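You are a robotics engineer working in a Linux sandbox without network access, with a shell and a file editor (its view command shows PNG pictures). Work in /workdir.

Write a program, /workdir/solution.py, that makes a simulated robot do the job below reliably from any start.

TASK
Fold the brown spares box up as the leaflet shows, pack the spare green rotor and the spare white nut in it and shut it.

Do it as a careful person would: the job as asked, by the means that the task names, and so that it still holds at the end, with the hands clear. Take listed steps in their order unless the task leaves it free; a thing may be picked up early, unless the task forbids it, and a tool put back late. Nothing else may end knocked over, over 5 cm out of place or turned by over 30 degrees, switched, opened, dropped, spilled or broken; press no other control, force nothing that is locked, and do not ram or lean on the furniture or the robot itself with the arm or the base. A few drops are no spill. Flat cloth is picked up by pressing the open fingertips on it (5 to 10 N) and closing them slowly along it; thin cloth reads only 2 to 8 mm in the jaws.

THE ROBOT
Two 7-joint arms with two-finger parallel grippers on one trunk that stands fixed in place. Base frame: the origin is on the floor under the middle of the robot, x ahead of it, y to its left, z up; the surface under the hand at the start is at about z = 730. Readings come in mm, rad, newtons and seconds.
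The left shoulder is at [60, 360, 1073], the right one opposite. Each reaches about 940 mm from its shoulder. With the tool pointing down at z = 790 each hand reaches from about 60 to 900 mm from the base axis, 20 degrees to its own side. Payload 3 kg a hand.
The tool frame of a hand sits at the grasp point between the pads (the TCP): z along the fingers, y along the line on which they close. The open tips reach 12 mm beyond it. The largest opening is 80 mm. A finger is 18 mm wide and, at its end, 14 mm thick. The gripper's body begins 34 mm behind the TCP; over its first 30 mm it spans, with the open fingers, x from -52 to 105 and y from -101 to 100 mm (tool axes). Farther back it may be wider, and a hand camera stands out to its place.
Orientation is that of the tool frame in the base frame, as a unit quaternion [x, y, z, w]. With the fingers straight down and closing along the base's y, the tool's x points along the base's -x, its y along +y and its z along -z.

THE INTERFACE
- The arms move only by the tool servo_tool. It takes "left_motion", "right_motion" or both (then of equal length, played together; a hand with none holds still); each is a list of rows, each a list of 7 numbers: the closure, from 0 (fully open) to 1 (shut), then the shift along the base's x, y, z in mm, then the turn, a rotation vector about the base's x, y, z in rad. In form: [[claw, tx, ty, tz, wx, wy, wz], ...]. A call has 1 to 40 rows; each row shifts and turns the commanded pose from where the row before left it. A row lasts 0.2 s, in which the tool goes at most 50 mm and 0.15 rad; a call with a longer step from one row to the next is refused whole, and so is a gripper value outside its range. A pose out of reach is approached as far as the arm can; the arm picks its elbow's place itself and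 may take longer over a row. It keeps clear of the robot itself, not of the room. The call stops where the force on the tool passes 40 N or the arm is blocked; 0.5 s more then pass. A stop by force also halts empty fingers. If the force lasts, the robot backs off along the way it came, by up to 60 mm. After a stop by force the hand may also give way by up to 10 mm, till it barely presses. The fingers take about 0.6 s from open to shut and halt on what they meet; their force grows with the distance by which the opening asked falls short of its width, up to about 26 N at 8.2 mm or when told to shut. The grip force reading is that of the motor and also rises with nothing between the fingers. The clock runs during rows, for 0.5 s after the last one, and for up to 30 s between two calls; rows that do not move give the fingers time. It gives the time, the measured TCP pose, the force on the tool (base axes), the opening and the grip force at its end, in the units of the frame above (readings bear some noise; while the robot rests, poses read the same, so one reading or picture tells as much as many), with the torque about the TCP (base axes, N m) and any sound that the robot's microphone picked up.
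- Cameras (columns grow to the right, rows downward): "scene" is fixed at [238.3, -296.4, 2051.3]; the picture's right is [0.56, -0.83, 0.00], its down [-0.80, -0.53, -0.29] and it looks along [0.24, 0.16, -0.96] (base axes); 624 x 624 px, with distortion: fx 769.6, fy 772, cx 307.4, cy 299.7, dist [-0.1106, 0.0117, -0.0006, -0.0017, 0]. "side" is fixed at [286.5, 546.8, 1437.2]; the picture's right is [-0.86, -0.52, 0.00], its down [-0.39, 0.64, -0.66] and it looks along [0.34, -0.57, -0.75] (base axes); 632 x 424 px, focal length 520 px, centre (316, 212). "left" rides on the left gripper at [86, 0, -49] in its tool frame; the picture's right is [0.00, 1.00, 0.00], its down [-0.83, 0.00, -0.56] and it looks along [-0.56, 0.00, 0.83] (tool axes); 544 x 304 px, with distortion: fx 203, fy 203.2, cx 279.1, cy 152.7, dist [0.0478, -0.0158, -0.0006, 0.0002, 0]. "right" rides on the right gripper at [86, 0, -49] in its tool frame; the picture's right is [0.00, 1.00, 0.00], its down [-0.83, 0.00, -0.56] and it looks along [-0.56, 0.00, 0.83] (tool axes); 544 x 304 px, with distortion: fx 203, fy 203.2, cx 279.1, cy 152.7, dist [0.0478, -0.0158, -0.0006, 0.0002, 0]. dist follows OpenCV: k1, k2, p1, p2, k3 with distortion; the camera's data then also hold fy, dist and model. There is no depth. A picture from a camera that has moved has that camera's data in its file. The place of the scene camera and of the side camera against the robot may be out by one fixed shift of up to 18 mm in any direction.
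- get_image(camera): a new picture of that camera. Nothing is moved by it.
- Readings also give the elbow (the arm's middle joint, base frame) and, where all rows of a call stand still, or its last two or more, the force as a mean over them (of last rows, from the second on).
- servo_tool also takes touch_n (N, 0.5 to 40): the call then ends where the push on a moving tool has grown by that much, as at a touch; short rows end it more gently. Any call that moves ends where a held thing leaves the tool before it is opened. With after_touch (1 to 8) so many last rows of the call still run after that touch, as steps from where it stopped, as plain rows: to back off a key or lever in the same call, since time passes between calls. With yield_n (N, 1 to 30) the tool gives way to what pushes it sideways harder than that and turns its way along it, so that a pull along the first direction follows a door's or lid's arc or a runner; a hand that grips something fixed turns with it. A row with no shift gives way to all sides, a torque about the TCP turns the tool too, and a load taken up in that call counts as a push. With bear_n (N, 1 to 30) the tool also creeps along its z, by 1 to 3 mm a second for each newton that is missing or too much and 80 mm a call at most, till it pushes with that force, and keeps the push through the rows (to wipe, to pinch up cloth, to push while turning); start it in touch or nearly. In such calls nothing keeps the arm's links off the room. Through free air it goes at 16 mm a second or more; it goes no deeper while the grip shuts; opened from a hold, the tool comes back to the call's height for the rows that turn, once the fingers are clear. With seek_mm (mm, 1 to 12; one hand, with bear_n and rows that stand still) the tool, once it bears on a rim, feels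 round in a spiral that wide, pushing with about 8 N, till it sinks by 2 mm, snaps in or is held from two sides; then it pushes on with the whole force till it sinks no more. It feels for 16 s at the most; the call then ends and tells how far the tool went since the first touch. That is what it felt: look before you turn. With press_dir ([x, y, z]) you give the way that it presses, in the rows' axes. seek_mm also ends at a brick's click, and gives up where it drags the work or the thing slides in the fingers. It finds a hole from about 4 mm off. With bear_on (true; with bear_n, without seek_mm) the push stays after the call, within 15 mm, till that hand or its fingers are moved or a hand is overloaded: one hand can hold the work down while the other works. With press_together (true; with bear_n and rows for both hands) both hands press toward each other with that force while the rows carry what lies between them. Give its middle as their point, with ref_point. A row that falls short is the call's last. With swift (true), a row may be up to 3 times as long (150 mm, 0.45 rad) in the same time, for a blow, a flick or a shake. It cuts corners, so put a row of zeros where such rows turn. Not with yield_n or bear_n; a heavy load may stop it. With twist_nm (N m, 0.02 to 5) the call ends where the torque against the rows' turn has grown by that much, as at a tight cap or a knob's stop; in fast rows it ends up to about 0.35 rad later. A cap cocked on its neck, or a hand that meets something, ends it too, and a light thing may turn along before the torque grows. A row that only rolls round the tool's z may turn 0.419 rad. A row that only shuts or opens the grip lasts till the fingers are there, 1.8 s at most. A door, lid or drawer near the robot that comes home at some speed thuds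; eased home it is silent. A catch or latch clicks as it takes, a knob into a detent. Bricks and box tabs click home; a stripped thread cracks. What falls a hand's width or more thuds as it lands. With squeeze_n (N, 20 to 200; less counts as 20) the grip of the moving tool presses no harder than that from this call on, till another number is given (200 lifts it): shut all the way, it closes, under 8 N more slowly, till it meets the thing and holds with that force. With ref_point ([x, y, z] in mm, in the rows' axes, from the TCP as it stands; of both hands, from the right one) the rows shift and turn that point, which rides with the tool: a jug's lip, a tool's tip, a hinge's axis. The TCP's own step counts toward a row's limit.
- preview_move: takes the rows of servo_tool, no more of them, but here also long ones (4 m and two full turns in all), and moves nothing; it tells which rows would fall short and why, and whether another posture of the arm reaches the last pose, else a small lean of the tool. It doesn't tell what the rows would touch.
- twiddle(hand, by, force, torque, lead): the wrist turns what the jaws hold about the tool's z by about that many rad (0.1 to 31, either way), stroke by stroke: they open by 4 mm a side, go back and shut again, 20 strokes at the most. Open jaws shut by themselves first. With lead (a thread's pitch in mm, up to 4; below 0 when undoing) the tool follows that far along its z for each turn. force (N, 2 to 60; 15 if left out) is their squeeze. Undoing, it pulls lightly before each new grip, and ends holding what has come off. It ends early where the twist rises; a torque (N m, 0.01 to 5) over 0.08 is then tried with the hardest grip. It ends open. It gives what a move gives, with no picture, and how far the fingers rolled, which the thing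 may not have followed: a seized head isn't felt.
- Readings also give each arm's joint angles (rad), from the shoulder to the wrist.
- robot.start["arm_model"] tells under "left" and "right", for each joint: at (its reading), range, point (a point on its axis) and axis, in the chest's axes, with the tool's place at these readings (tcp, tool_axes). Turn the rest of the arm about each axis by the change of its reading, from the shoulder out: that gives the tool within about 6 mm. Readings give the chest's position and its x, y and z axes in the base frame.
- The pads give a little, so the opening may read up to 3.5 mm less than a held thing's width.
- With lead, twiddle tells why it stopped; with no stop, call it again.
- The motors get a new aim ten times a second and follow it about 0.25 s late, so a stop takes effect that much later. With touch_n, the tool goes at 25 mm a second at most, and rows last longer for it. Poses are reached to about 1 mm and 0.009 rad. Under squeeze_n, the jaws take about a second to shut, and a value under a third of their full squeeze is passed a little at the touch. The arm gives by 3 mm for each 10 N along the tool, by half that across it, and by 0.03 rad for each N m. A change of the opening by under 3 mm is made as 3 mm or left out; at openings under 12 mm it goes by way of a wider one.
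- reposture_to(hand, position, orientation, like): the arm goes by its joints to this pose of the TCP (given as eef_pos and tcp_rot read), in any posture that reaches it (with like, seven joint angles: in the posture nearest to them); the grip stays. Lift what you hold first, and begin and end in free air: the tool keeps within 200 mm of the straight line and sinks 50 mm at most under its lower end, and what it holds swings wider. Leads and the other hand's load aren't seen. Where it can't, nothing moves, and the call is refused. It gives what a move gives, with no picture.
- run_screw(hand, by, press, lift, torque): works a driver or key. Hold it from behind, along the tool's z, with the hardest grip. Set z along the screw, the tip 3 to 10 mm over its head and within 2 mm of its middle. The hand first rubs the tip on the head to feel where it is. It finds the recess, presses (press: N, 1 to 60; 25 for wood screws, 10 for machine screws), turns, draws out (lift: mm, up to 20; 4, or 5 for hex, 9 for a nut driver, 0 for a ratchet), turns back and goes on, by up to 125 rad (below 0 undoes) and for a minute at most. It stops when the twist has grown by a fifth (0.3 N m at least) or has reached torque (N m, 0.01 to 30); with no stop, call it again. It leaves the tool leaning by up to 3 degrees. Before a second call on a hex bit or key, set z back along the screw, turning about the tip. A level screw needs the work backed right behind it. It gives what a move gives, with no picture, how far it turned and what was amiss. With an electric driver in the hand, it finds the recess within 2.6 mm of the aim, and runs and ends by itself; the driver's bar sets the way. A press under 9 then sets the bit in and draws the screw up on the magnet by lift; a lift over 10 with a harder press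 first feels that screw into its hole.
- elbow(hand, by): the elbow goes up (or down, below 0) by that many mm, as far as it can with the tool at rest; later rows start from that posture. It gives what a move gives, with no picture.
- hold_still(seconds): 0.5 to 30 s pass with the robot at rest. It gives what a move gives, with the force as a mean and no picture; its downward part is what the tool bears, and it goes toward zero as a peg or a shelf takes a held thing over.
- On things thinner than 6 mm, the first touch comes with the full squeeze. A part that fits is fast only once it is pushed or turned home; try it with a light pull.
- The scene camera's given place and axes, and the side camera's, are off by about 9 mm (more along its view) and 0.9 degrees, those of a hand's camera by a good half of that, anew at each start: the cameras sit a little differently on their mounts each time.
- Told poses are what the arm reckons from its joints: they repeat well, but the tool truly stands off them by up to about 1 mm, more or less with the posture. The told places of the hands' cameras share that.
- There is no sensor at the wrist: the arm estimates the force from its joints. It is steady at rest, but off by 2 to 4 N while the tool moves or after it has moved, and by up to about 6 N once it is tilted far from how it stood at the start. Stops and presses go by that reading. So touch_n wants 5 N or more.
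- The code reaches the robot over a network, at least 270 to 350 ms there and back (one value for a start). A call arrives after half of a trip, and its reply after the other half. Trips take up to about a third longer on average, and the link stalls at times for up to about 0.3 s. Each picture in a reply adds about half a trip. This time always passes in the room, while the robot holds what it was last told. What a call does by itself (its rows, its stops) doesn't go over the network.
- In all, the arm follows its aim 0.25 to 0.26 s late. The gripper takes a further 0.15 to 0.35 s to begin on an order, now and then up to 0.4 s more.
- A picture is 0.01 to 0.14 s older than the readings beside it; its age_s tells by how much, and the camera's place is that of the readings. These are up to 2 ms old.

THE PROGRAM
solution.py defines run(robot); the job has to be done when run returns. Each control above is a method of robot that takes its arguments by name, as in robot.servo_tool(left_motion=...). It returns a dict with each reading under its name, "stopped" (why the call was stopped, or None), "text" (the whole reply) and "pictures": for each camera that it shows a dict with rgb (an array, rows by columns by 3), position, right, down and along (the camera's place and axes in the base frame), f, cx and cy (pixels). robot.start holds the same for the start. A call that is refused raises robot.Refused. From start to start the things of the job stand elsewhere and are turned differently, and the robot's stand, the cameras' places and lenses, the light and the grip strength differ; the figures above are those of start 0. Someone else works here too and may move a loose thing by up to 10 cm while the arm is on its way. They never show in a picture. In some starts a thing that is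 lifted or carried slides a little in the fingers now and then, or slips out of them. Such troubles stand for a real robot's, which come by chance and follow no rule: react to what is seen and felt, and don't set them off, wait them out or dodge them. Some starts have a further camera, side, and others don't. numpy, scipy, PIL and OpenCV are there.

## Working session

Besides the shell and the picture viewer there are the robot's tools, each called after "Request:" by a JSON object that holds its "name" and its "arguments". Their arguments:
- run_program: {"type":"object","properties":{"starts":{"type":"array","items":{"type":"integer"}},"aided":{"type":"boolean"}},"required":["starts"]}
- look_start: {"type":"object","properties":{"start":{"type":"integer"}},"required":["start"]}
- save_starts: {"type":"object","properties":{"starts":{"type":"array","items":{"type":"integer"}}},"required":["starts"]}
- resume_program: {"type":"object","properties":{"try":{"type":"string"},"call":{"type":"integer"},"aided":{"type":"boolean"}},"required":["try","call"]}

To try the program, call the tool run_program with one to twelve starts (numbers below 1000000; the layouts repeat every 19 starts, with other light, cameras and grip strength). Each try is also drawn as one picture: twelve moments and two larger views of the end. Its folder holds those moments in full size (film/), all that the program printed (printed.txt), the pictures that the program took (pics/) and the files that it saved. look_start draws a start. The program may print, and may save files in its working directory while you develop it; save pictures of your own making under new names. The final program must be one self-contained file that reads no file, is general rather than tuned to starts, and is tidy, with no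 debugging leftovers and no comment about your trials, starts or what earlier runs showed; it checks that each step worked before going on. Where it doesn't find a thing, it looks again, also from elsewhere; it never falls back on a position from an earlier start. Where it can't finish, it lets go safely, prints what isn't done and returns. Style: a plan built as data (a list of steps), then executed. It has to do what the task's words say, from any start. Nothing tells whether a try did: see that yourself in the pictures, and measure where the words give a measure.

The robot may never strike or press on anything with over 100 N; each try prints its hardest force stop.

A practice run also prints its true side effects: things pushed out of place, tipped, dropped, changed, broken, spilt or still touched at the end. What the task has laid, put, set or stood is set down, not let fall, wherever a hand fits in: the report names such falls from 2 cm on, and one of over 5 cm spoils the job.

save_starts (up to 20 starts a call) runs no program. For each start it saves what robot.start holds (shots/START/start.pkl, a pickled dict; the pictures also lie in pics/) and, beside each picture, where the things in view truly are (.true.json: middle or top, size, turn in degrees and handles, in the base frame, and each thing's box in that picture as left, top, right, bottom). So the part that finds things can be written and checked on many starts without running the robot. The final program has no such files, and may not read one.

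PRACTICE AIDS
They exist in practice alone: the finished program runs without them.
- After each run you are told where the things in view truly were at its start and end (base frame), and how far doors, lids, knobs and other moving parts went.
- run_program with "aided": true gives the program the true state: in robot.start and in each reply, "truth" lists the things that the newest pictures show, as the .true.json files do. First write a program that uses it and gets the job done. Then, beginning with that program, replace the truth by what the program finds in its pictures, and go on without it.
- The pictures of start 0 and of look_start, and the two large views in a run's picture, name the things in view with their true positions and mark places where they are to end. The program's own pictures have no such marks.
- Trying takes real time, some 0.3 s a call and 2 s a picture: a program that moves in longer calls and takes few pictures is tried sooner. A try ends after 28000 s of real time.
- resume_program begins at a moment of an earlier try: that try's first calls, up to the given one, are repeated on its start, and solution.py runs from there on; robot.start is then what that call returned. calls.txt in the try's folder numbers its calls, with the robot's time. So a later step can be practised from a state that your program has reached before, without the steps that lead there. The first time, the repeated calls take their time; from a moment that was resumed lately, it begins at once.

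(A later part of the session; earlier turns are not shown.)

Request:
{"name": "run_program", "arguments": {"starts": [76,77,78,79,80,81]}}

```text
start 76: the program ran to its end; ended at 719 s after 315 calls; force stops 0; side effects: none; picture: runs/133_start76/film.png
truly, at the start (base frame, mm): brown spares box middle [541.0, -29.0, 731.0], turned -7.0 degrees; spare green rotor middle [562.0, -396.0, 746.0], turned -139.0 degrees; brown spares box inside top [541.0, -27.0, 733.0], turned -7.0 degrees; spare white nut middle [550.0, -301.0, 743.0], turned -169.0 degrees; brown spares box left side middle [421.0, -15.0, 731.0], turned to 0.0 degrees (shut 90.0, open 0.0); brown spares box back wall middle [554.0, 83.0, 731.0], turned to -0.0 degrees (shut 90.0, open 0.0); brown spares box left back ear middle [435.0, 97.0, 731.0], turned to 0.0 degrees (shut 90.0, open 0.0); grey tray middle [562.0, -362.0, 735.0], turned -169.0 degrees; brown spares box front wall middle [528.0, -142.0, 731.0], turned to -0.0 degrees (shut 90.0, open 0.0); brown spares box left front ear middle [408.0, -129.0, 731.0], turned to -0.0 degrees (shut 90.0, open 0.0); brown spares box wall top middle [525.0, -169.0, 731.0], turned to -0.0 degrees (shut 90.0, open 0.0); brown spares box right side middle [661.0, -43.0, 731.0], turned to 0.0 degrees (shut 90.0, open 0.0); brown spares box inner wall middle [521.0, -196.0, 731.0], turned to 0.0 degrees (shut 90.0, open 0.0); brown spares box right back ear middle [674.0, 69.0, 731.0], turned to 0.0 degrees (shut 90.0, open 0.0); brown spares box lid middle [567.0, 191.0, 731.0], turned to 0.0 degrees (shut 90.0, open 0.0); brown spares box left lid wing middle [458.0, 207.0, 731.0], turned to 0.0 degrees (shut 90.0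, open 0.0)
truly, at the end (base frame, mm): brown spares box middle [531.0, 16.0, 731.0], turned -2.0 degrees; spare green rotor middle [500.0, 12.0, 745.0], turned -144.0 degrees; brown spares box inside top [531.0, 18.0, 733.0], turned -2.0 degrees; spare white nut middle [587.0, 15.0, 742.0], turned -152.0 degrees; brown spares box wall top middle [528.0, -70.0, 780.0], turned to 90.6 degrees (shut 90.0, open 0.0); brown spares box front wall middle [528.0, -73.0, 756.0], turned to 89.4 degrees (shut 90.0, open 0.0); brown spares box inner wall middle [528.0, -66.0, 756.0], turned to 88.6 degrees (shut 90.0, open 0.0); brown spares box lid flap middle [528.0, -62.0, 754.0], turned to 87.0 degrees (shut 90.0, open 0.0); brown spares box right front ear middle [596.0, -72.0, 756.0], turned to 89.6 degrees (shut 90.0, open 0.0); brown spares box left front ear middle [461.0, -67.0, 756.0], turned to 89.6 degrees (shut 90.0, open 0.0); brown spares box lid middle [531.0, 22.0, 777.0], turned to 92.9 degrees (shut 90.0, open 0.0); brown spares box right lid wing middle [623.0, 17.0, 758.0], turned to 90.8 degrees (shut 90.0, open 0.0); brown spares box right side middle [627.0, 13.0, 756.0], turned to 89.4 degrees (shut 90.0, open 0.0); brown spares box left lid wing middle [439.0, 22.0, 758.0], turned to 90.9 degrees (shut 90.0, open 0.0); brown spares box left side middle [434.0, 19.0, 756.0], turned to 89.4 degrees (shut 90.0, open 0.0); brown spares box back wall middle [534.0, 106.0, 756.0], turned to 88.9 degrees (shut 90.0, open 0.0)
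truly, parts that move: brown spares box left side turns from 90 (shut) to 0 (open) degrees: 0 at the start, 0 to 161.5 on the way, 89.4 at the end; brown spares box back wall turns from 90 (shut) to 0 (open) degrees: -0 at the start, -0.2 to 90.5 on the way, 88.9 at the end; brown spares box left back ear turns from 90 (shut) to 0 (open) degrees: 0 at the start, -78.9 to 169.5 on the way, 89.5 at the end; brown spares box front wall turns from 90 (shut) to 0 (open) degrees: -0 at the start, -0 to 91.5 on the way, 89.4 at the end; brown spares box left front ear turns from 90 (shut) to 0 (open) degrees: -0 at the start, -78.9 to 168 on the way, 89.6 at the end; brown spares box wall top turns from 90 (shut) to 0 (open) degrees: -0 at the start, -0.9 to 90.6 on the way, 90.6 at the end; brown spares box right side turns from 90 (shut) to 0 (open) degrees: 0 at the start, 0 to 160.9 on the way, 89.4 at the end; brown spares box inner wall turns from 90 (shut) to 0 (open) degrees: 0 at the start, -1.2 to 110.2 on the way, 88.6 at the end
While trying to pack the rotor: stopped in row 14 (right hand): the held thing left the tool; the commanded pose is now the measured one
The box is folded, packed and shut.

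start 77: the program ran to its end; ended at 865 s after 365 calls; force stops 5, the hardest at 47 N; side effects: none; picture: runs/133_start77/film.png
truly, at the start (base frame, mm): brown spares box middle [505.0, -36.0, 731.0], turned -20.0 degrees; spare green rotor middle [533.0, -379.0, 746.0], turned 158.0 degrees; brown spares box inside top [505.0, -35.0, 733.0], turned -20.0 degrees; spare white nut middle [612.0, -325.0, 743.0], turned 128.0 degrees; brown spares box left back ear middle [429.0, 110.0, 731.0], turned to 0.0 degrees (shut 90.0, open 0.0); brown spares box back wall middle [543.0, 70.0, 731.0], turned to -0.0 degrees (shut 90.0, open 0.0); brown spares box left side middle [391.0, 4.0, 731.0], turned to 0.0 degrees (shut 90.0, open 0.0); brown spares box left lid wing middle [476.0, 212.0, 731.0], turned to 0.0 degrees (shut 90.0, open 0.0); brown spares box lid middle [579.0, 172.0, 731.0], turned to 0.0 degrees (shut 90.0, open 0.0); grey tray middle [563.0, -363.0, 735.0], turned 128.0 degrees; brown spares box right back ear middle [656.0, 29.0, 731.0], turned to 0.0 degrees (shut 90.0, open 0.0); brown spares box right side middle [618.0, -77.0, 731.0], turned to 0.0 degrees (shut 90.0, open 0.0); brown spares box right lid wing middle [684.0, 138.0, 731.0], turned to 0.0 degrees (shut 90.0, open 0.0); brown spares box front wall middle [467.0, -143.0, 731.0], turned to -0.0 degrees (shut 90.0, open 0.0); brown spares box left front ear middle [352.0, -104.0, 731.0], turned to -0.0 degrees (shut 90.0, open 0.0); brown spares box lid flap middle [613.0, 269.0, 731.0], turned to 0.0 degrees (shut 90.0, open 0.0)
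truly, at the end (base frame, mm): brown spares box middle [534.0, -29.0, 731.0], turned -12.0 degrees; spare green rotor middle [504.0, -18.0, 745.0], turned -167.0 degrees; brown spares box inside top [534.0, -27.0, 733.0], turned -12.0 degrees; spare white nut middle [599.0, -10.0, 742.0], turned 150.0 degrees; brown spares box wall top middle [516.0, -113.0, 779.0], turned to 90.9 degrees (shut 90.0, open 0.0); brown spares box front wall middle [515.0, -116.0, 756.0], turned to 89.4 degrees (shut 90.0, open 0.0); brown spares box inner wall middle [517.0, -109.0, 756.0], turned to 88.3 degrees (shut 90.0, open 0.0); brown spares box right front ear middle [582.0, -127.0, 756.0], turned to 89.6 degrees (shut 90.0, open 0.0); brown spares box left front ear middle [450.0, -99.0, 755.0], turned to 89.6 degrees (shut 90.0, open 0.0); brown spares box lid flap middle [547.0, 36.0, 949.0], turned to -7.0 degrees (shut 90.0, open 0.0); brown spares box right side middle [628.0, -49.0, 756.0], turned to 90.0 degrees (shut 90.0, open 0.0); brown spares box left side middle [439.0, -9.0, 756.0], turned to 90.4 degrees (shut 90.0, open 0.0); brown spares box right lid wing middle [640.0, 26.0, 847.0], turned to 88.0 degrees (shut 90.0, open 0.0); brown spares box lid middle [553.0, 63.0, 850.0], turned to 55.4 degrees (shut 90.0, open 0.0); brown spares box left lid wing middle [459.0, 64.0, 847.0], turned to 88.4 degrees (shut 90.0, open 0.0); grey tray middle [563.0, -363.0, 735.0], turned 128.0 degrees
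truly, parts that move: brown spares box left back ear turns from 90 (shut) to 0 (open) degrees: 0 at the start, -78.9 to 169.7 on the way, 87.9 at the end; brown spares box back wall turns from 90 (shut) to 0 (open) degrees: -0 at the start, -0.2 to 90.5 on the way, 76.7 at the end; brown spares box left side turns from 90 (shut) to 0 (open) degrees: 0 at the start, 0 to 161.5 on the way, 90.4 at the end; brown spares box left lid wing turns from 90 (shut) to 0 (open) degrees: 0 at the start, 0 to 172 on the way, 88.4 at the end; brown spares box lid turns from 90 (shut) to 0 (open) degrees: 0 at the start, -1.2 to 91.8 on the way, 55.4 at the end; brown spares box right back ear turns from 90 (shut) to 0 (open) degrees: 0 at the start, -77.3 to 167.7 on the way, 88.8 at the end; brown spares box right side turns from 90 (shut) to 0 (open) degrees: 0 at the start, 0 to 160.7 on the way, 90 at the end; brown spares box right lid wing turns from 90 (shut) to 0 (open) degrees: 0 at the start, 0 to 172 on the way, 88 at the end
While trying to shut the lid: stopped in row 8 (left hand): the force on the tool passed its limit at 45 N (the readings are from after the stop); the commanded pose is now the measured one
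Stopped: could not shut the lid. Not done: shut the lid.

start 78: the program ran to its end; ended at 891 s after 378 calls; force stops 3, the hardest at 45 N; side effects: none; picture: runs/133_start78/film.png
truly, at the start (base frame, mm): brown spares box middle [535.0, -1.0, 731.0], turned 5.0 degrees; spare green rotor middle [594.0, -282.0, 746.0], turned -38.0 degrees; brown spares box inside top [534.0, 1.0, 733.0], turned 5.0 degrees; spare white nut middle [504.0, -313.0, 743.0], turned -68.0 degrees; brown spares box right back ear middle [645.0, 121.0, 731.0], turned to 0.0 degrees (shut 90.0, open 0.0); brown spares box right lid wing middle [626.0, 232.0, 731.0], turned to 0.0 degrees (shut 90.0, open 0.0); brown spares box back wall middle [525.0, 112.0, 731.0], turned to -0.0 degrees (shut 90.0, open 0.0); brown spares box lid middle [516.0, 220.0, 731.0], turned to 0.0 degrees (shut 90.0, open 0.0); brown spares box right side middle [655.0, 9.0, 731.0], turned to 0.0 degrees (shut 90.0, open 0.0); spares box leaflet middle [851.0, -7.0, 863.0], turned -82.0 degrees; grey tray middle [561.0, -289.0, 735.0], turned -68.0 degrees; brown spares box lid flap middle [508.0, 323.0, 731.0], turned to 0.0 degrees (shut 90.0, open 0.0); brown spares box inner wall middle [548.0, -168.0, 731.0], turned to -0.0 degrees (shut 90.0, open 0.0); brown spares box left lid wing middle [406.0, 214.0, 731.0], turned to 0.0 degrees (shut 90.0, open 0.0); brown spares box left back ear middle [405.0, 101.0, 731.0], turned to 0.0 degrees (shut 90.0, open 0.0); brown spares box left front ear middle [424.0, -125.0, 731.0], turned to -0.0 degrees (shut 90.0, open 0.0)
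truly, at the end (base frame, mm): brown spares box middle [533.0, 43.0, 731.0], turned -3.0 degrees; spare green rotor middle [512.0, 38.0, 745.0], turned -31.0 degrees; brown spares box inside top [533.0, 44.0, 733.0], turned -3.0 degrees; spare white nut middle [596.0, 34.0, 742.0], turned -48.0 degrees; brown spares box wall top middle [528.0, -43.0, 780.0], turned to 90.2 degrees (shut 90.0, open 0.0); brown spares box front wall middle [528.0, -47.0, 756.0], turned to 89.4 degrees (shut 90.0, open 0.0); brown spares box inner wall middle [529.0, -39.0, 756.0], turned to 88.9 degrees (shut 90.0, open 0.0); brown spares box right front ear middle [596.0, -47.0, 756.0], turned to 89.6 degrees (shut 90.0, open 0.0); brown spares box left front ear middle [461.0, -40.0, 756.0], turned to 89.6 degrees (shut 90.0, open 0.0); brown spares box lid flap middle [536.0, 103.0, 948.0], turned to -6.6 degrees (shut 90.0, open 0.0); brown spares box right side middle [629.0, 38.0, 756.0], turned to 89.6 degrees (shut 90.0, open 0.0); brown spares box left side middle [436.0, 48.0, 756.0], turned to 89.9 degrees (shut 90.0, open 0.0); brown spares box right lid wing middle [629.0, 110.0, 846.0], turned to 87.7 degrees (shut 90.0, open 0.0); brown spares box lid middle [538.0, 134.0, 849.0], turned to 56.1 degrees (shut 90.0, open 0.0); brown spares box left lid wing middle [444.0, 120.0, 846.0], turned to 87.8 degrees (shut 90.0, open 0.0); grey tray middle [561.0, -289.0, 735.0], turned -68.0 degrees
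truly, parts that move: brown spares box right back ear turns from 90 (shut) to 0 (open) degrees: 0 at the start, -77.7 to 168.9 on the way, 88.7 at the end; brown spares box right lid wing turns from 90 (shut) to 0 (open) degrees: 0 at the start, 0 to 172 on the way, 87.7 at the end; brown spares box back wall turns from 90 (shut) to 0 (open) degrees: -0 at the start, -0.2 to 90.5 on the way, 77 at the end; brown spares box lid turns from 90 (shut) to 0 (open) degrees: 0 at the start, -1.5 to 91.5 on the way, 56.1 at the end; brown spares box right side turns from 90 (shut) to 0 (open) degrees: 0 at the start, 0 to 160.8 on the way, 89.6 at the end; brown spares box lid flap turns from 90 (shut) to 0 (open) degrees: 0 at the start, -31.7 to 132 on the way, -6.6 at the end; brown spares box inner wall turns from 90 (shut) to 0 (open) degrees: -0 at the start, -1.2 to 109.2 on the way, 88.9 at the end; brown spares box left lid wing turns from 90 (shut) to 0 (open) degrees: 0 at the start, 0 to 172 on the way, 87.8 at the end
Stopped: could not shut the lid. Not done: shut the lid.

start 79: the program ran to its end; ended at 686 s after 293 calls; force stops 0; side effects: none; picture: runs/133_start79/film.png
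truly, at the start (base frame, mm): brown spares box middle [588.0, -5.0, 731.0], turned 2.0 degrees; spare green rotor middle [538.0, -287.0, 746.0], turned 46.0 degrees; brown spares box inside top [588.0, -3.0, 733.0], turned 2.0 degrees; spare white nut middle [558.0, -381.0, 743.0], turned 16.0 degrees; grey tray middle [541.0, -321.0, 735.0], turned 16.0 degrees; brown spares box inner wall middle [595.0, -172.0, 731.0], turned to -0.0 degrees (shut 90.0, open 0.0); brown spares box left back ear middle [463.0, 103.0, 731.0], turned to 0.0 degrees (shut 90.0, open 0.0); brown spares box wall top middle [594.0, -145.0, 731.0], turned to -0.0 degrees (shut 90.0, open 0.0); brown spares box left side middle [467.0, -9.0, 731.0], turned to 0.0 degrees (shut 90.0, open 0.0); brown spares box front wall middle [592.0, -118.0, 731.0], turned to -0.0 degrees (shut 90.0, open 0.0); brown spares box left front ear middle [472.0, -124.0, 731.0], turned to -0.0 degrees (shut 90.0, open 0.0); brown spares box left lid wing middle [469.0, 215.0, 731.0], turned to 0.0 degrees (shut 90.0, open 0.0); brown spares box back wall middle [584.0, 109.0, 731.0], turned to -0.0 degrees (shut 90.0, open 0.0); brown spares box right front ear middle [713.0, -115.0, 731.0], turned to -0.0 degrees (shut 90.0, open 0.0); brown spares box lid middle [579.0, 217.0, 731.0], turned to 0.0 degrees (shut 90.0, open 0.0); brown spares box right back ear middle [704.0, 113.0, 731.0], turned to 0.0 degrees (shut 90.0, open 0.0)
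truly, at the end (base frame, mm): brown spares box middle [563.0, 22.0, 731.0], turned -1.0 degrees; spare green rotor middle [539.0, 30.0, 745.0], turned 61.0 degrees; brown spares box inside top [563.0, 23.0, 733.0], turned -1.0 degrees; brown spares box wall top middle [562.0, -64.0, 780.0], turned to 90.0 degrees (shut 90.0, open 0.0); brown spares box front wall middle [562.0, -68.0, 756.0], turned to 89.4 degrees (shut 90.0, open 0.0); brown spares box inner wall middle [562.0, -61.0, 756.0], turned to 89.2 degrees (shut 90.0, open 0.0); brown spares box lid flap middle [562.0, -57.0, 754.0], turned to 86.7 degrees (shut 90.0, open 0.0); brown spares box right front ear middle [629.0, -65.0, 756.0], turned to 89.6 degrees (shut 90.0, open 0.0); brown spares box left front ear middle [494.0, -63.0, 756.0], turned to 89.6 degrees (shut 90.0, open 0.0); brown spares box lid middle [564.0, 28.0, 777.0], turned to 93.3 degrees (shut 90.0, open 0.0); brown spares box right lid wing middle [655.0, 24.0, 758.0], turned to 90.8 degrees (shut 90.0, open 0.0); brown spares box left lid wing middle [472.0, 27.0, 758.0], turned to 90.8 degrees (shut 90.0, open 0.0); brown spares box right side middle [660.0, 20.0, 756.0], turned to 89.4 degrees (shut 90.0, open 0.0); brown spares box left side middle [467.0, 23.0, 756.0], turned to 89.4 degrees (shut 90.0, open 0.0); brown spares box back wall middle [565.0, 111.0, 756.0], turned to 88.6 degrees (shut 90.0, open 0.0); brown spares box right back ear middle [635.0, 106.0, 756.0], turned to 89.5 degrees (shut 90.0, open 0.0)
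truly, parts that move: brown spares box inner wall turns from 90 (shut) to 0 (open) degrees: -0 at the start, -0.5 to 121.3 on the way, 89.2 at the end; brown spares box left back ear turns from 90 (shut) to 0 (open) degrees: 0 at the start, -78.9 to 169.3 on the way, 89.5 at the end; brown spares box wall top turns from 90 (shut) to 0 (open) degrees: -0 at the start, -0.7 to 90.3 on the way, 90 at the end; brown spares box left side turns from 90 (shut) to 0 (open) degrees: 0 at the start, 0 to 161.5 on the way, 89.4 at the end; brown spares box front wall turns from 90 (shut) to 0 (open) degrees: -0 at the start, -0 to 91.5 on the way, 89.4 at the end; brown spares box left front ear turns from 90 (shut) to 0 (open) degrees: -0 at the start, -78.9 to 167.4 on the way, 89.6 at the end; brown spares box left lid wing turns from 90 (shut) to 0 (open) degrees: 0 at the start, 0 to 172 on the way, 90.8 at the end; brown spares box back wall turns from 90 (shut) to 0 (open) degrees: -0 at the start, -0.2 to 90.5 on the way, 88.6 at the end
The box is folded, packed and shut.

start 80: the program ran to its end; ended at 770 s after 342 calls; force stops 1, the hardest at 40 N; side effects: none; picture: runs/133_start80/film.png
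truly, at the start (base frame, mm): brown spares box middle [476.0, 54.0, 731.0], turned -15.0 degrees; spare green rotor middle [496.0, -352.0, 746.0], turned -2.0 degrees; brown spares box inside top [476.0, 56.0, 733.0], turned -15.0 degrees; spare white nut middle [441.0, -430.0, 743.0], turned -32.0 degrees; grey tray middle [474.0, -377.0, 735.0], turned -32.0 degrees; brown spares box right back ear middle [621.0, 132.0, 731.0], turned to 0.0 degrees (shut 90.0, open 0.0); brown spares box back wall middle [505.0, 164.0, 731.0], turned to -0.0 degrees (shut 90.0, open 0.0); brown spares box right side middle [592.0, 23.0, 731.0], turned to 0.0 degrees (shut 90.0, open 0.0); brown spares box right lid wing middle [641.0, 243.0, 731.0], turned to 0.0 degrees (shut 90.0, open 0.0); brown spares box lid middle [533.0, 268.0, 731.0], turned to 0.0 degrees (shut 90.0, open 0.0); spares box leaflet middle [798.0, -57.0, 863.0], turned -90.0 degrees; brown spares box left back ear middle [389.0, 194.0, 731.0], turned to 0.0 degrees (shut 90.0, open 0.0); brown spares box right front ear middle [563.0, -88.0, 731.0], turned to -0.0 degrees (shut 90.0, open 0.0); brown spares box left side middle [359.0, 86.0, 731.0], turned to 0.0 degrees (shut 90.0, open 0.0); brown spares box front wall middle [447.0, -55.0, 731.0], turned to -0.0 degrees (shut 90.0, open 0.0); brown spares box left lid wing middle [427.0, 300.0, 731.0], turned to 0.0 degrees (shut 90.0, open 0.0)
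truly, at the end (base frame, mm): brown spares box middle [531.0, 7.0, 731.0], turned -2.0 degrees; spare green rotor middle [509.0, 13.0, 745.0], turned 36.0 degrees; brown spares box inside top [531.0, 9.0, 733.0], turned -2.0 degrees; spare white nut middle [588.0, 7.0, 742.0], turned 35.0 degrees; brown spares box wall top middle [528.0, -79.0, 780.0], turned to 89.4 degrees (shut 90.0, open 0.0); brown spares box front wall middle [528.0, -82.0, 756.0], turned to 89.4 degrees (shut 90.0, open 0.0); brown spares box inner wall middle [528.0, -75.0, 756.0], turned to 89.7 degrees (shut 90.0, open 0.0); brown spares box lid flap middle [528.0, -71.0, 754.0], turned to 87.5 degrees (shut 90.0, open 0.0); brown spares box right front ear middle [596.0, -81.0, 756.0], turned to 89.6 degrees (shut 90.0, open 0.0); brown spares box left front ear middle [461.0, -76.0, 756.0], turned to 89.6 degrees (shut 90.0, open 0.0); brown spares box lid middle [531.0, 13.0, 777.0], turned to 92.6 degrees (shut 90.0, open 0.0); brown spares box right lid wing middle [623.0, 7.0, 758.0], turned to 90.7 degrees (shut 90.0, open 0.0); brown spares box right side middle [628.0, 4.0, 756.0], turned to 89.4 degrees (shut 90.0, open 0.0); brown spares box left lid wing middle [439.0, 13.0, 758.0], turned to 90.9 degrees (shut 90.0, open 0.0); brown spares box left side middle [434.0, 10.0, 756.0], turned to 89.4 degrees (shut 90.0, open 0.0); brown spares box back wall middle [534.0, 97.0, 756.0], turned to 89.3 degrees (shut 90.0, open 0.0)
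truly, parts that move: brown spares box right back ear turns from 90 (shut) to 0 (open) degrees: 0 at the start, -78.8 to 169.1 on the way, 89.7 at the end; brown spares box back wall turns from 90 (shut) to 0 (open) degrees: -0 at the start, -0.2 to 90.5 on the way, 89.3 at the end; brown spares box right side turns from 90 (shut) to 0 (open) degrees: 0 at the start, 0 to 161.1 on the way, 89.4 at the end; brown spares box right lid wing turns from 90 (shut) to 0 (open) degrees: 0 at the start, 0 to 172 on the way, 90.7 at the end; brown spares box lid turns from 90 (shut) to 0 (open) degrees: 0 at the start, -1.2 to 92.6 on the way, 92.6 at the end; brown spares box left back ear turns from 90 (shut) to 0 (open) degrees: 0 at the start, -78.9 to 167.3 on the way, 89.7 at the end; brown spares box right front ear turns from 90 (shut) to 0 (open) degrees: -0 at the start, -78.8 to 166.2 on the way, 89.6 at the end; brown spares box left side turns from 90 (shut) to 0 (open) degrees: 0 at the start, 0 to 161.7 on the way, 89.4 at the end
The box is folded, packed and shut.

start 81: the program ran to its end; ended at 777 s after 331 calls; force stops 0; side effects: none; picture: runs/133_start81/film.png
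truly, at the start (base frame, mm): brown spares box middle [422.0, -3.0, 731.0], turned -21.0 degrees; spare green rotor middle [434.0, -360.0, 746.0], turned 50.0 degrees; brown spares box inside top [423.0, -2.0, 733.0], turned -21.0 degrees; spare white nut middle [461.0, -452.0, 743.0], turned 20.0 degrees; grey tray middle [440.0, -393.0, 735.0], turned 20.0 degrees; brown spares box back wall middle [463.0, 102.0, 731.0], turned to -0.0 degrees (shut 90.0, open 0.0); brown spares box left side middle [310.0, 41.0, 731.0], turned to 0.0 degrees (shut 90.0, open 0.0); brown spares box left back ear middle [351.0, 146.0, 731.0], turned to 0.0 degrees (shut 90.0, open 0.0); brown spares box front wall middle [381.0, -109.0, 731.0], turned to -0.0 degrees (shut 90.0, open 0.0); brown spares box right side middle [534.0, -47.0, 731.0], turned to 0.0 degrees (shut 90.0, open 0.0); brown spares box right back ear middle [575.0, 58.0, 731.0], turned to 0.0 degrees (shut 90.0, open 0.0); brown spares box left front ear middle [268.0, -66.0, 731.0], turned to -0.0 degrees (shut 90.0, open 0.0); brown spares box wall top middle [371.0, -134.0, 731.0], turned to -0.0 degrees (shut 90.0, open 0.0); brown spares box lid middle [503.0, 203.0, 731.0], turned to 0.0 degrees (shut 90.0, open 0.0); brown spares box inner wall middle [361.0, -159.0, 731.0], turned to 0.0 degrees (shut 90.0, open 0.0); brown spares box left lid wing middle [401.0, 246.0, 731.0], turned to 0.0 degrees (shut 90.0, open 0.0)
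truly, at the end (base frame, mm): brown spares box middle [530.0, 4.0, 731.0], turned -2.0 degrees; spare green rotor middle [503.0, 14.0, 745.0], turned 91.0 degrees; brown spares box inside top [531.0, 5.0, 733.0], turned -2.0 degrees; spare white nut middle [587.0, 4.0, 742.0], turned 90.0 degrees; brown spares box wall top middle [528.0, -82.0, 780.0], turned to 89.8 degrees (shut 90.0, open 0.0); brown spares box front wall middle [528.0, -86.0, 756.0], turned to 89.4 degrees (shut 90.0, open 0.0); brown spares box inner wall middle [528.0, -78.0, 756.0], turned to 89.3 degrees (shut 90.0, open 0.0); brown spares box lid flap middle [528.0, -74.0, 753.0], turned to 86.3 degrees (shut 90.0, open 0.0); brown spares box right front ear middle [596.0, -84.0, 756.0], turned to 89.6 degrees (shut 90.0, open 0.0); brown spares box left front ear middle [461.0, -80.0, 756.0], turned to 89.6 degrees (shut 90.0, open 0.0); brown spares box lid middle [531.0, 10.0, 776.0], turned to 93.6 degrees (shut 90.0, open 0.0); brown spares box right lid wing middle [622.0, 5.0, 757.0], turned to 91.0 degrees (shut 90.0, open 0.0); brown spares box right side middle [627.0, 1.0, 756.0], turned to 89.7 degrees (shut 90.0, open 0.0); brown spares box left lid wing middle [439.0, 10.0, 757.0], turned to 91.0 degrees (shut 90.0, open 0.0); brown spares box left side middle [434.0, 6.0, 756.0], turned to 89.7 degrees (shut 90.0, open 0.0); brown spares box back wall middle [533.0, 93.0, 756.0], turned to 88.6 degrees (shut 90.0, open 0.0)
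truly, parts that move: brown spares box back wall turns from 90 (shut) to 0 (open) degrees: -0 at the start, -0.2 to 90.5 on the way, 88.6 at the end; brown spares box left side turns from 90 (shut) to 0 (open) degrees: 0 at the start, 0 to 161.8 on the way, 89.7 at the end; brown spares box left back ear turns from 90 (shut) to 0 (open) degrees: 0 at the start, -78.9 to 169.4 on the way, 90.5 at the end; brown spares box front wall turns from 90 (shut) to 0 (open) degrees: -0 at the start, -0 to 91.4 on the way, 89.4 at the end; brown spares box right side turns from 90 (shut) to 0 (open) degrees: 0 at the start, 0 to 161.1 on the way, 89.7 at the end; brown spares box right back ear turns from 90 (shut) to 0 (open) degrees: 0 at the start, -78.8 to 168.6 on the way, 89.5 at the end; brown spares box left front ear turns from 90 (shut) to 0 (open) degrees: -0 at the start, -78.9 to 168.2 on the way, 89.6 at the end; brown spares box wall top turns from 90 (shut) to 0 (open) degrees: -0 at the start, -0.9 to 91.4 on the way, 89.8 at the end
The box is folded, packed and shut.
```

View /workdir/runs/133_start77/film.png

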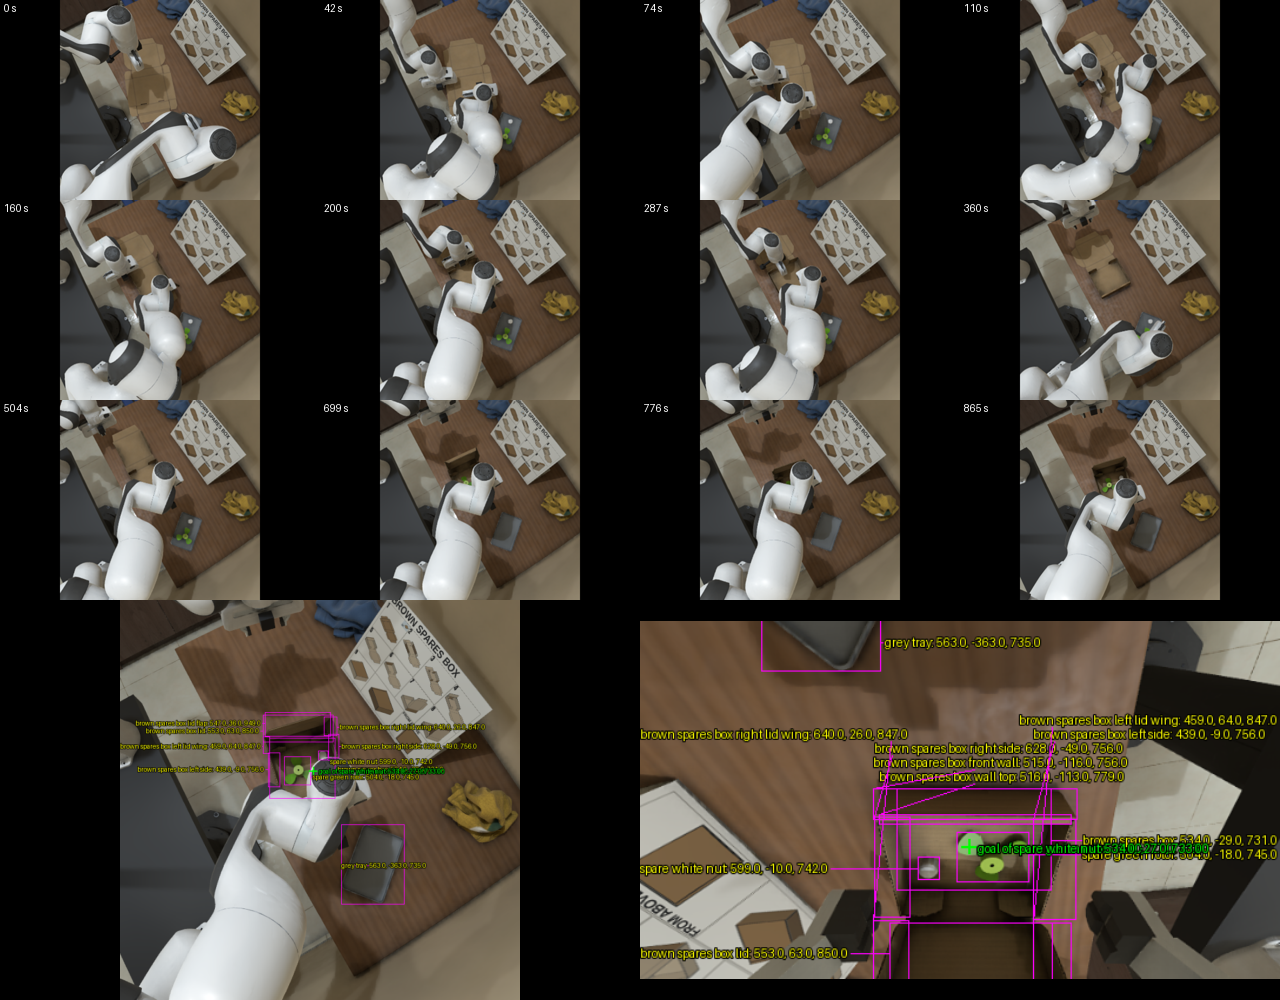

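```bash
cd /workdir && cat runs/133_start77/printed.txt | cut -c1-220; echo; cat runs/133_start78/printed.txt | cut -c1-220; echo; tail -n 70 runs/133_start77/calls.txt | cut -c1-200; wc -l src/*.py
```

```text
While trying to shut the lid: stopped in row 8 (left hand): the force on the tool passed its limit at 45 N (the readings are from after the stop); the commanded pose is now the measured one
Stopped: could not shut the lid. Not done: shut the lid.

Stopped: could not shut the lid. Not done: shut the lid.

296 700.5 s servo_tool
297 700.9 s get_image
298 701.4 s get_image
299 709.1 s reposture_to
300 711.8 s servo_tool
301 714.6 s servo_tool
302 719.3 s servo_tool
303 721.4 s servo_tool
304 723.5 s servo_tool
305 726.0 s servo_tool
306 727.8 s servo_tool
307 729.6 s servo_tool
308 731.4 s servo_tool
309 733.6 s servo_tool
310 736.0 s servo_tool
311 738.0 s servo_tool
312 739.7 s servo_tool
313 742.3 s reposture_to
314 744.9 s reposture_to
315 747.0 s servo_tool
316 747.4 s get_image
317 747.9 s get_image
318 752.8 s reposture_to
319 755.3 s servo_tool
320 757.1 s servo_tool
321 760.1 s servo_tool
322 763.0 s servo_tool
323 765.4 s servo_tool
324 767.8 s servo_tool
325 769.4 s servo_tool
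326 771.6 s reposture_to
327 773.7 s reposture_to
328 775.8 s servo_tool
329 776.1 s get_image
330 776.7 s get_image
331 782.9 s reposture_to
332 785.5 s servo_tool
333 788.5 s servo_tool
334 793.2 s servo_tool
335 795.2 s servo_tool
336 797.2 s servo_tool
337 799.7 s servo_tool
338 801.4 s servo_tool
339 803.8 s servo_tool
340 806.0 s servo_tool
341 808.2 s servo_tool
342 809.9 s servo_tool
343 812.2 s reposture_to
344 814.9 s reposture_to
345 816.8 s servo_tool
346 817.2 s get_image
347 817.7 s get_image
348 824.0 s reposture_to
349 826.6 s servo_tool
350 829.5 s servo_tool
351 833.7 s servo_tool
352 835.8 s servo_tool
353 837.9 s servo_tool
354 840.3 s servo_tool
355 842.2 s servo_tool
356 844.5 s servo_tool
357 846.8 s servo_tool
358 848.9 s servo_tool
359 851.2 s servo_tool
360 854.1 s reposture_to
361 856.9 s reposture_to
362 859.1 s servo_tool
363 859.5 s get_image
364 860.0 s get_image
365 865.2 s servo_tool
  193 src/a_head.py
  179 src/b_arms.py
  250 src/c_vision.py
  527 src/d_steps.py
   66 src/dev.py
   91 src/e_plan.py
   11 src/t.py
   33 src/x_aided.py
   40 src/x_dev.py
 1390 total
```

```bash
cd /workdir && cat src/a_head.py src/b_arms.py
```

```text
"""Fold the brown spares box, pack the rotor and the nut in it and shut it.

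One hand pins the card while the other lifts a panel and bends it well past its place, so that it springs back
to about where it belongs. After every step both hand cameras look at the box, and a hinged model of the blank
is fitted to its outline: that gives the pose for the next step and tells whether the last one worked.

Box frame (mm): origin on the table under the middle of the base, u away from the robot, v toward the lid, z up.
Angles are in degrees; a panel that lies flat with its parent is at 0.
"""
import re
from collections import namedtuple
from contextlib import suppress
from functools import partial

import cv2
import numpy as np
from scipy.optimize import least_squares
from scipy.spatial.transform import Rotation

HANDS = ('left', 'right')
OUTWARD = {'left': 1, 'right': -1}
FAR, NEAR = 1, -1
END = {FAR: 'far', NEAR: 'near'}
TABLE_Z = 730.0
TIP, TIP_HALF_WIDTH, FINGER = 11.7, 9.0, 14.0
CARD, DOUBLE_WALL = 3.0, 10.0


class Trouble(Exception):
    """A step can't go on as planned."""


def sin(degrees):
    return np.sin(np.radians(degrees))


def cos(degrees):
    return np.cos(np.radians(degrees))


def turn(axis, degrees):
    return Rotation.from_euler(axis, degrees, degrees=True)


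def between(corners, parts):
    """The corners of a path with each leg cut into so many parts, without the first corner."""
    return [point for a, b in zip(corners, corners[1:]) for point in np.linspace(a, b, parts + 1)[1:]]


# ---------------------------------------------------------------------------------------------- the blank

Panel = namedtuple('Panel', 'parent hinge outward outline')
Rim = namedtuple('Rim', 'panel point along out crease')


def blank_panels():
    """The die cut, parents before their children."""
    def strip(half, start, end):
        return [(-half, start), (half, start), (half, end), (-half, end)]

    panels = {
        'base': Panel(None, (0, 0), (1, 0), strip(96.5, -89, 89)),
        'front wall': Panel('base', (0, -89), (0, -1), strip(97.5, -89, -137)),
        'wall top': Panel('front wall', (0, -137), (0, -1), strip(96, -137, -144)),
        'inner wall': Panel('wall top', (0, -144), (0, -1), strip(94, -144, -191)),
        'back wall': Panel('base', (0, 89), (0, 1), strip(97, 89, 137)),
        'lid': Panel('back wall', (0, 137), (0, 1), strip(92, 137, 305.6)),
        'flap': Panel('lid', (0, 305.6), (0, 1), [(-88, 305.6), (88, 305.6), (76, 346), (-76, 346)]),
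    }
    for s, end in END.items():
        for name, parent, hinge, outward, outline in (
                ('side', 'base', (96.5, 0), (s, 0), [(96.5, -86), (145, -86), (145, 86), (96.5, 86)]),
                ('front ear', f'{end} side', (120, -86), (0, -1),
                 [(99.5, -86), (99.5, -146.5), (132, -146.5), (143, -127), (143, -86)]),
                ('back ear', f'{end} side', (120, 86), (0, 1), [(99.5, 86), (143, 86), (143, 141.5), (99.5, 141.5)]),
                ('wing', 'lid', (92, 220), (s, 0),
                 [(92, 143), (108, 151), (124, 168), (133, 188), (133, 283), (92, 298)])):
            panels[f'{end} {name}'] = Panel(parent, (s * hinge[0], hinge[1]), outward, [(s * u, v) for u, v in outline])
    return panels


def covers(panel, points):
    """Which of these points of the flat blank lie on the panel."""
    corners = np.array(panel.outline, float)
    sides, offsets = np.roll(corners, -1, 0) - corners, points[:, None, :2] - corners
    hands = np.sign(sides[:, 0] * offsets[..., 1] - sides[:, 1] * offsets[..., 0])
    return np.abs(hands.sum(1)) == len(corners)


def blank_rim(spacing=9):
    """Points round each panel: the panel's number, the place, the way along and out, and whether it is on a crease."""
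    rim = []
    for number, (name, panel) in enumerate(PANELS.items()):
        corners = np.array([(u, v, 0) for u, v in panel.outline], float)
        for start, stop in zip(corners, np.roll(corners, -1, 0)):
            length = np.linalg.norm(stop - start)
            along, count = (stop - start) / length, int(length / spacing)
            out = np.cross(along, (0, 0, 1))
            out *= np.sign(out @ (start - corners.mean(0)))
            for share in (np.arange(count) + 0.5) / max(count, 1):
                point = start + share * (stop - start)
                beyond = [other for other in PANELS.values() if covers(other, (point + out)[None])[0]]
                if not any(other.parent == name for other in beyond):
                    rim.append((number, point, along, out, bool(beyond)))
    return Rim(*map(np.array, zip(*rim)))


PANELS = blank_panels()
HINGES = [name for name in PANELS if name != 'base']
RIM = blank_rim()


class Box:
    """Where the box stands and how far each panel is folded."""

    def __init__(self, x, y, yaw, angles=None):
        self.x, self.y, self.yaw = x, y, yaw
        self.angles = {**dict.fromkeys(HINGES, 0.0), **(angles or {})}

    @property
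    def origin(self):
        return np.array([self.x, self.y, TABLE_Z])

    @property
    def lid_slope(self):
        return self.angles['back wall'] + self.angles['lid']

    def to_base(self, points):
        return self.origin + turn('z', self.yaw).apply(points)

    def from_base(self, points):
        return turn('z', -self.yaw).apply(np.asarray(points) - self.origin)

    def carry(self, pose):
        """A hand's pose in the box frame, told in the base frame."""
        return pose._replace(position=self.to_base(pose.position), rotation=turn('z', self.yaw) * pose.rotation)

    def moved(self, dx, dy, dyaw):
        return Box(self.x + dx, self.y + dy, self.yaw + dyaw, self.angles)

    def folded(self, angles):
        return Box(self.x, self.y, self.yaw, {**self.angles, **angles})

    def possible(self, name):
        return (-60 if name.endswith('ear') else -14) < self.angles[name] < 125

    def frames(self):
        """For each panel, the turn and the shift that take its points on the flat blank to the base frame."""
        axes = [np.radians(self.angles[name]) * np.array([PANELS[name].outward[1], -PANELS[name].outward[0], 0])
                for name in HINGES]
        frames = {'base': (turn('z', self.yaw).as_matrix(), self.origin + (0, 0, CARD / 2))}
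        for name, fold in zip(HINGES, Rotation.from_rotvec(axes).as_matrix()):
            (spin, shift), hinge = frames[PANELS[name].parent], np.array([*PANELS[name].hinge, 0])
            frames[name] = spin @ fold, shift + spin @ (hinge - fold @ hinge)
        return [np.array(part) for part in zip(*frames.values())]

    def place(self, points, eye=None):
        """Where points of the flat blank, one for each of the rim's, are now; with an eye, on the face that it sees."""
        spins, shifts = (part[RIM.panel] for part in self.frames())
        placed = np.einsum('nij,nj->ni', spins, points) + shifts
        if eye is not None:
            placed += CARD / 2 * spins[..., 2] * np.sign(np.sum(spins[..., 2] * (eye - placed), 1))[:, None]
        return placed

    def shows(self, eye):
        """How much each point of the rim counts as an edge for this eye: not if hidden, half if seen edge-on."""
        points = self.place(RIM.point)
        shown = 1.0 * (~RIM.crease | (np.array([0, *self.angles.values()])[RIM.panel] > 45))
        for number, (panel, spin, shift) in enumerate(zip(PANELS.values(), *self.frames())):
            source, targets = (eye - shift) @ spin, (points - shift) @ spin
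            behind = np.flatnonzero(targets[:, 2] * np.sign(source[2]) < -2.5)
            share = source[2] / (source[2] - targets[behind, 2:])
            shown[behind[covers(panel, source + share * (targets[behind] - source))]] = 0
            shown[RIM.panel == number] *= np.clip(abs(source[2]) / 40, 0.5, 1)
        return shown


def front_chain(wall, top, inner, along):
    """(v, z) on the outer face of the inner wall, so far along it, for these three folds."""
    point, heading = np.array([-89, CARD / 2]), 0
    for fold, length in ((wall, 48), (top, 7), (inner, along)):
        heading += fold
        point = point + length * np.array([-cos(heading), sin(heading)])
    return point - CARD / 2 * np.array([sin(heading), cos(heading)])


def lid_chain(wall, lid, along, off=0.0):
    """(v, z) so far along the lid and so far off its middle plane to the outside."""
    heading = wall + lid
    return np.array([89 + 48 * cos(wall) + along * cos(heading) + off * sin(heading),
                     CARD / 2 + 48 * sin(wall) + along * sin(heading) - off * cos(heading)])


# ----------------------------------------------------------------------------------------------- the arms

Pose = namedtuple('Pose', 'position rotation opening')
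EASY_JOINTS = {'left': (-60, 30, 70, 140, -45, 35, -50), 'right': (10, 22, 15, 132, -8, 32, -60)}
ELBOW_SPLAY = 30
ELBOW_OUT = {'left': 520, 'right': 385}


def tool(yaw=0, lean=0):
    """Fingers down. At yaw 0 the camera is toward the robot; a lean swings the tips toward +v."""
    return turn('x', lean) * turn('z', yaw) * turn('y', 180)


def own(hand, lean=0):
    """Jaws along u, with the camera, and the lean if any, to the hand's own side."""
    return tool(-90 * OUTWARD[hand], -OUTWARD[hand] * lean)


def tip(point, rotation, opening=0.0, at=(0, 0), depth=TIP):
    """The pose that puts a place on the finger tips (x and y in the tool frame) at this point."""
    return Pose(np.array(point, float) - rotation.apply([*at, depth]), rotation, opening)


def raised(pose, z):
    return pose._replace(position=np.array([*pose.position[:2], max(pose.position[2], z)]))


def pause(pose, rows=4):
    return [pose] * rows


def nose(rotation, heading, opening=0.0):
    """The place on the finger tips that comes first along a level heading."""
    x, y, _ = rotation.inv().apply([*heading, 0])
    return (np.sign(x) * TIP_HALF_WIDTH, 0) if abs(x) > abs(y) else (0, np.sign(y) * (FINGER + opening / 2))


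def posture(start, hand, pose, elbow_out):
    """Joint angles that reach a pose with the elbow swung outward, but no farther from the middle than given."""
    model = {key: np.array(value, float) for key, value in start['arm_model'][hand].items()
             if key in ('at', 'range', 'point', 'axis', 'tcp', 'tool_axes')}
    easy = np.radians(EASY_JOINTS[hand])
    axes = model['axis'] / np.linalg.norm(model['axis'], axis=1, keepdims=True)

    def misfit(joints):
        spin, shift = np.eye(3), np.array(start['chest position'], float)
        for index, joint in enumerate(Rotation.from_rotvec(axes * (joints - model['at'])[:, None]).as_matrix()):
            point = model['point'][index]
            shift, spin = shift + spin @ (point - joint @ point), spin @ joint
            if index == 3:
                rise = -OUTWARD[hand] * (spin @ axes[3])[2]
                excess = max(0, OUTWARD[hand] * (shift + spin @ point)[1] - elbow_out)
        twist = pose.rotation.inv() * Rotation.from_matrix(spin @ model['tool_axes'].T)
        return [*(shift + spin @ model['tcp'] - pose.position), *(300 * twist.as_rotvec()),
                30 * (rise - sin(ELBOW_SPLAY)), excess, *(3 * (joints - easy)[[0, 2]])]
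    low, high = model['range'].T.copy()
    low[2] = -0.4
    guesses = [[*easy[:6], roll] for roll in (-1, 1.5)]
    return min((least_squares(misfit, guess, bounds=(low + 0.05, high - 0.05)) for guess in guesses),
               key=lambda fit: round(fit.cost)).x


class Arms:
    """Plays paths of poses in the base frame and keeps the newest readings."""

    def __init__(self, robot):
        self.robot = robot
        self.reading = robot.start
        self.aim = {hand: self.pose(hand) for hand in HANDS}
        self.clicks = 0

    def pose(self, hand):
        return Pose(np.array(self.reading[f'{hand}_eef_pos'], float),
                    Rotation.from_quat(self.reading[f'{hand}_tcp_rot']), self.opening(hand))

    def opening(self, hand):
        return float(np.clip(self.reading[f'{hand}_gripper_width'], 0, 80))

    def holds(self, hand):
        return self.opening(hand) > self.aim[hand].opening + 1.5

    def force(self, hand):
        return np.array(self.reading[f'{hand}_force'], float)

    def play(self, paths, step=45.0, swing=0.13, restarts=2, **options):
        """Move along the paths (of equal length) in rows of at most so many mm and rad."""
        stations = self.stations(paths, step, swing)
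        while stations:
            batch = stations[:40]
            rows = {f'{hand}_motion': self.rows(self.aim[hand], [s[hand] for s in batch]) for hand in paths}
            self.servo(**rows, **options)
            stopped = self.reading['stopped']
            if stopped:
                row = re.search(r'row (\d+)', stopped)
                reached = min(int(row.group(1)), len(batch)) - 1 if row else len(batch) - 1
                self.aim.update(batch[reached])
                carrying, slow = 'squeeze_n' in options, step <= 12
                self.recover(paths, restarts, harmless=not carrying if 'left the tool' in stopped else slow)
                rest = {hand: [station[hand] for station in stations[reached:]] for hand in paths}
                return self.play(rest, step, swing, restarts - 1, **options)
            self.aim.update(batch[-1])
            if 'out of reach' in self.reading['text']:
                self.settle(paths)
                raise Trouble('a pose is out of reach')
            stations = stations[40:]

    def touch(self, hand, depth):
        """Sink slowly by at most so many mm; tells whether the hand met something."""
        row = [1 - self.aim[hand].opening / 80, 0, 0, -2, 0, 0, 0]
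        self.servo(**{f'{hand}_motion': [row] * round(depth / 2)}, touch_n=6)
        self.settle(HANDS)
        return bool(self.reading['stopped'])

    def settle(self, hands):
        for hand in hands:
            self.aim[hand] = self.pose(hand)._replace(opening=self.aim[hand].opening)

    def recover(self, moving, restarts, harmless=False):
        """A stop eases both hands: press the holding one down again if the move is worth another try."""
        stopped = self.reading['stopped']
        held = {hand: [self.aim[hand]] for hand in HANDS if hand not in moving}
        self.settle(HANDS)
        if not restarts or not (harmless or any(f'({hand} hand)' in stopped for hand in held)):
            raise Trouble(stopped)
        if held:
            self.play(held, step=4, restarts=restarts - 1)

    def stations(self, paths, step, swing):
        """Cut the paths into rows; each station holds the poses at the end of one row."""
        stations, last = [], {hand: self.aim[hand] for hand in paths}
        for poses in zip(*paths.values()):
            goal = dict(zip(paths, poses))
            legs = {hand: self.leg(last[hand], goal[hand]) for hand in paths}
            lengths = np.linalg.norm(list(legs.values()), axis=2) / (step, swing)
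            parts = max(1, int(np.ceil(lengths.max() - 1e-6)))
            for share in np.arange(1, parts + 1) / parts:
                stations.append({hand: Pose(last[hand].position + share * shift,
                                            Rotation.from_rotvec(share * spin) * last[hand].rotation,
                                            goal[hand].opening)
                                 for hand, (shift, spin) in legs.items()})
            last = goal
        return stations

    @staticmethod
    def leg(start, goal):
        return goal.position - start.position, (goal.rotation * start.rotation.inv()).as_rotvec()

    def rows(self, start, poses):
        return [[float(1 - goal.opening / 80), *map(float, np.concatenate(self.leg(last, goal)))]
                for last, goal in zip([start] + poses, poses)]

    def servo(self, **arguments):
        try:
            self.take(self.robot.servo_tool(**arguments))
        except self.robot.Refused as refusal:
            raise Trouble(refusal) from refusal

    def take(self, reading):
        self.reading = reading
        self.clicks += ''.join(re.findall(r'heard:.*', reading['text'])).count('click')

    def fly(self, hand, pose, tuck=0, restarts=2):
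        """Go through free air, if possible by the joints, which keeps the elbows off each other and off the walls."""
        pose = pose._replace(opening=self.aim[hand].opening)
        joints = posture(self.robot.start, hand, pose, ELBOW_OUT[hand] - tuck)
        try:
            self.take(self.robot.reposture_to(hand=hand, position=pose.position.tolist(),
                                              orientation=pose.rotation.as_quat().tolist(), like=joints.tolist()))
        except self.robot.Refused:
            return self.play({hand: [pose]})
        if self.reading['stopped']:
            self.recover([hand], restarts)
            return self.fly(hand, pose, tuck, restarts - 1)
        self.aim[hand] = pose

    def picture(self, camera):
        return self.robot.get_image(camera=camera)['pictures'][camera]
```

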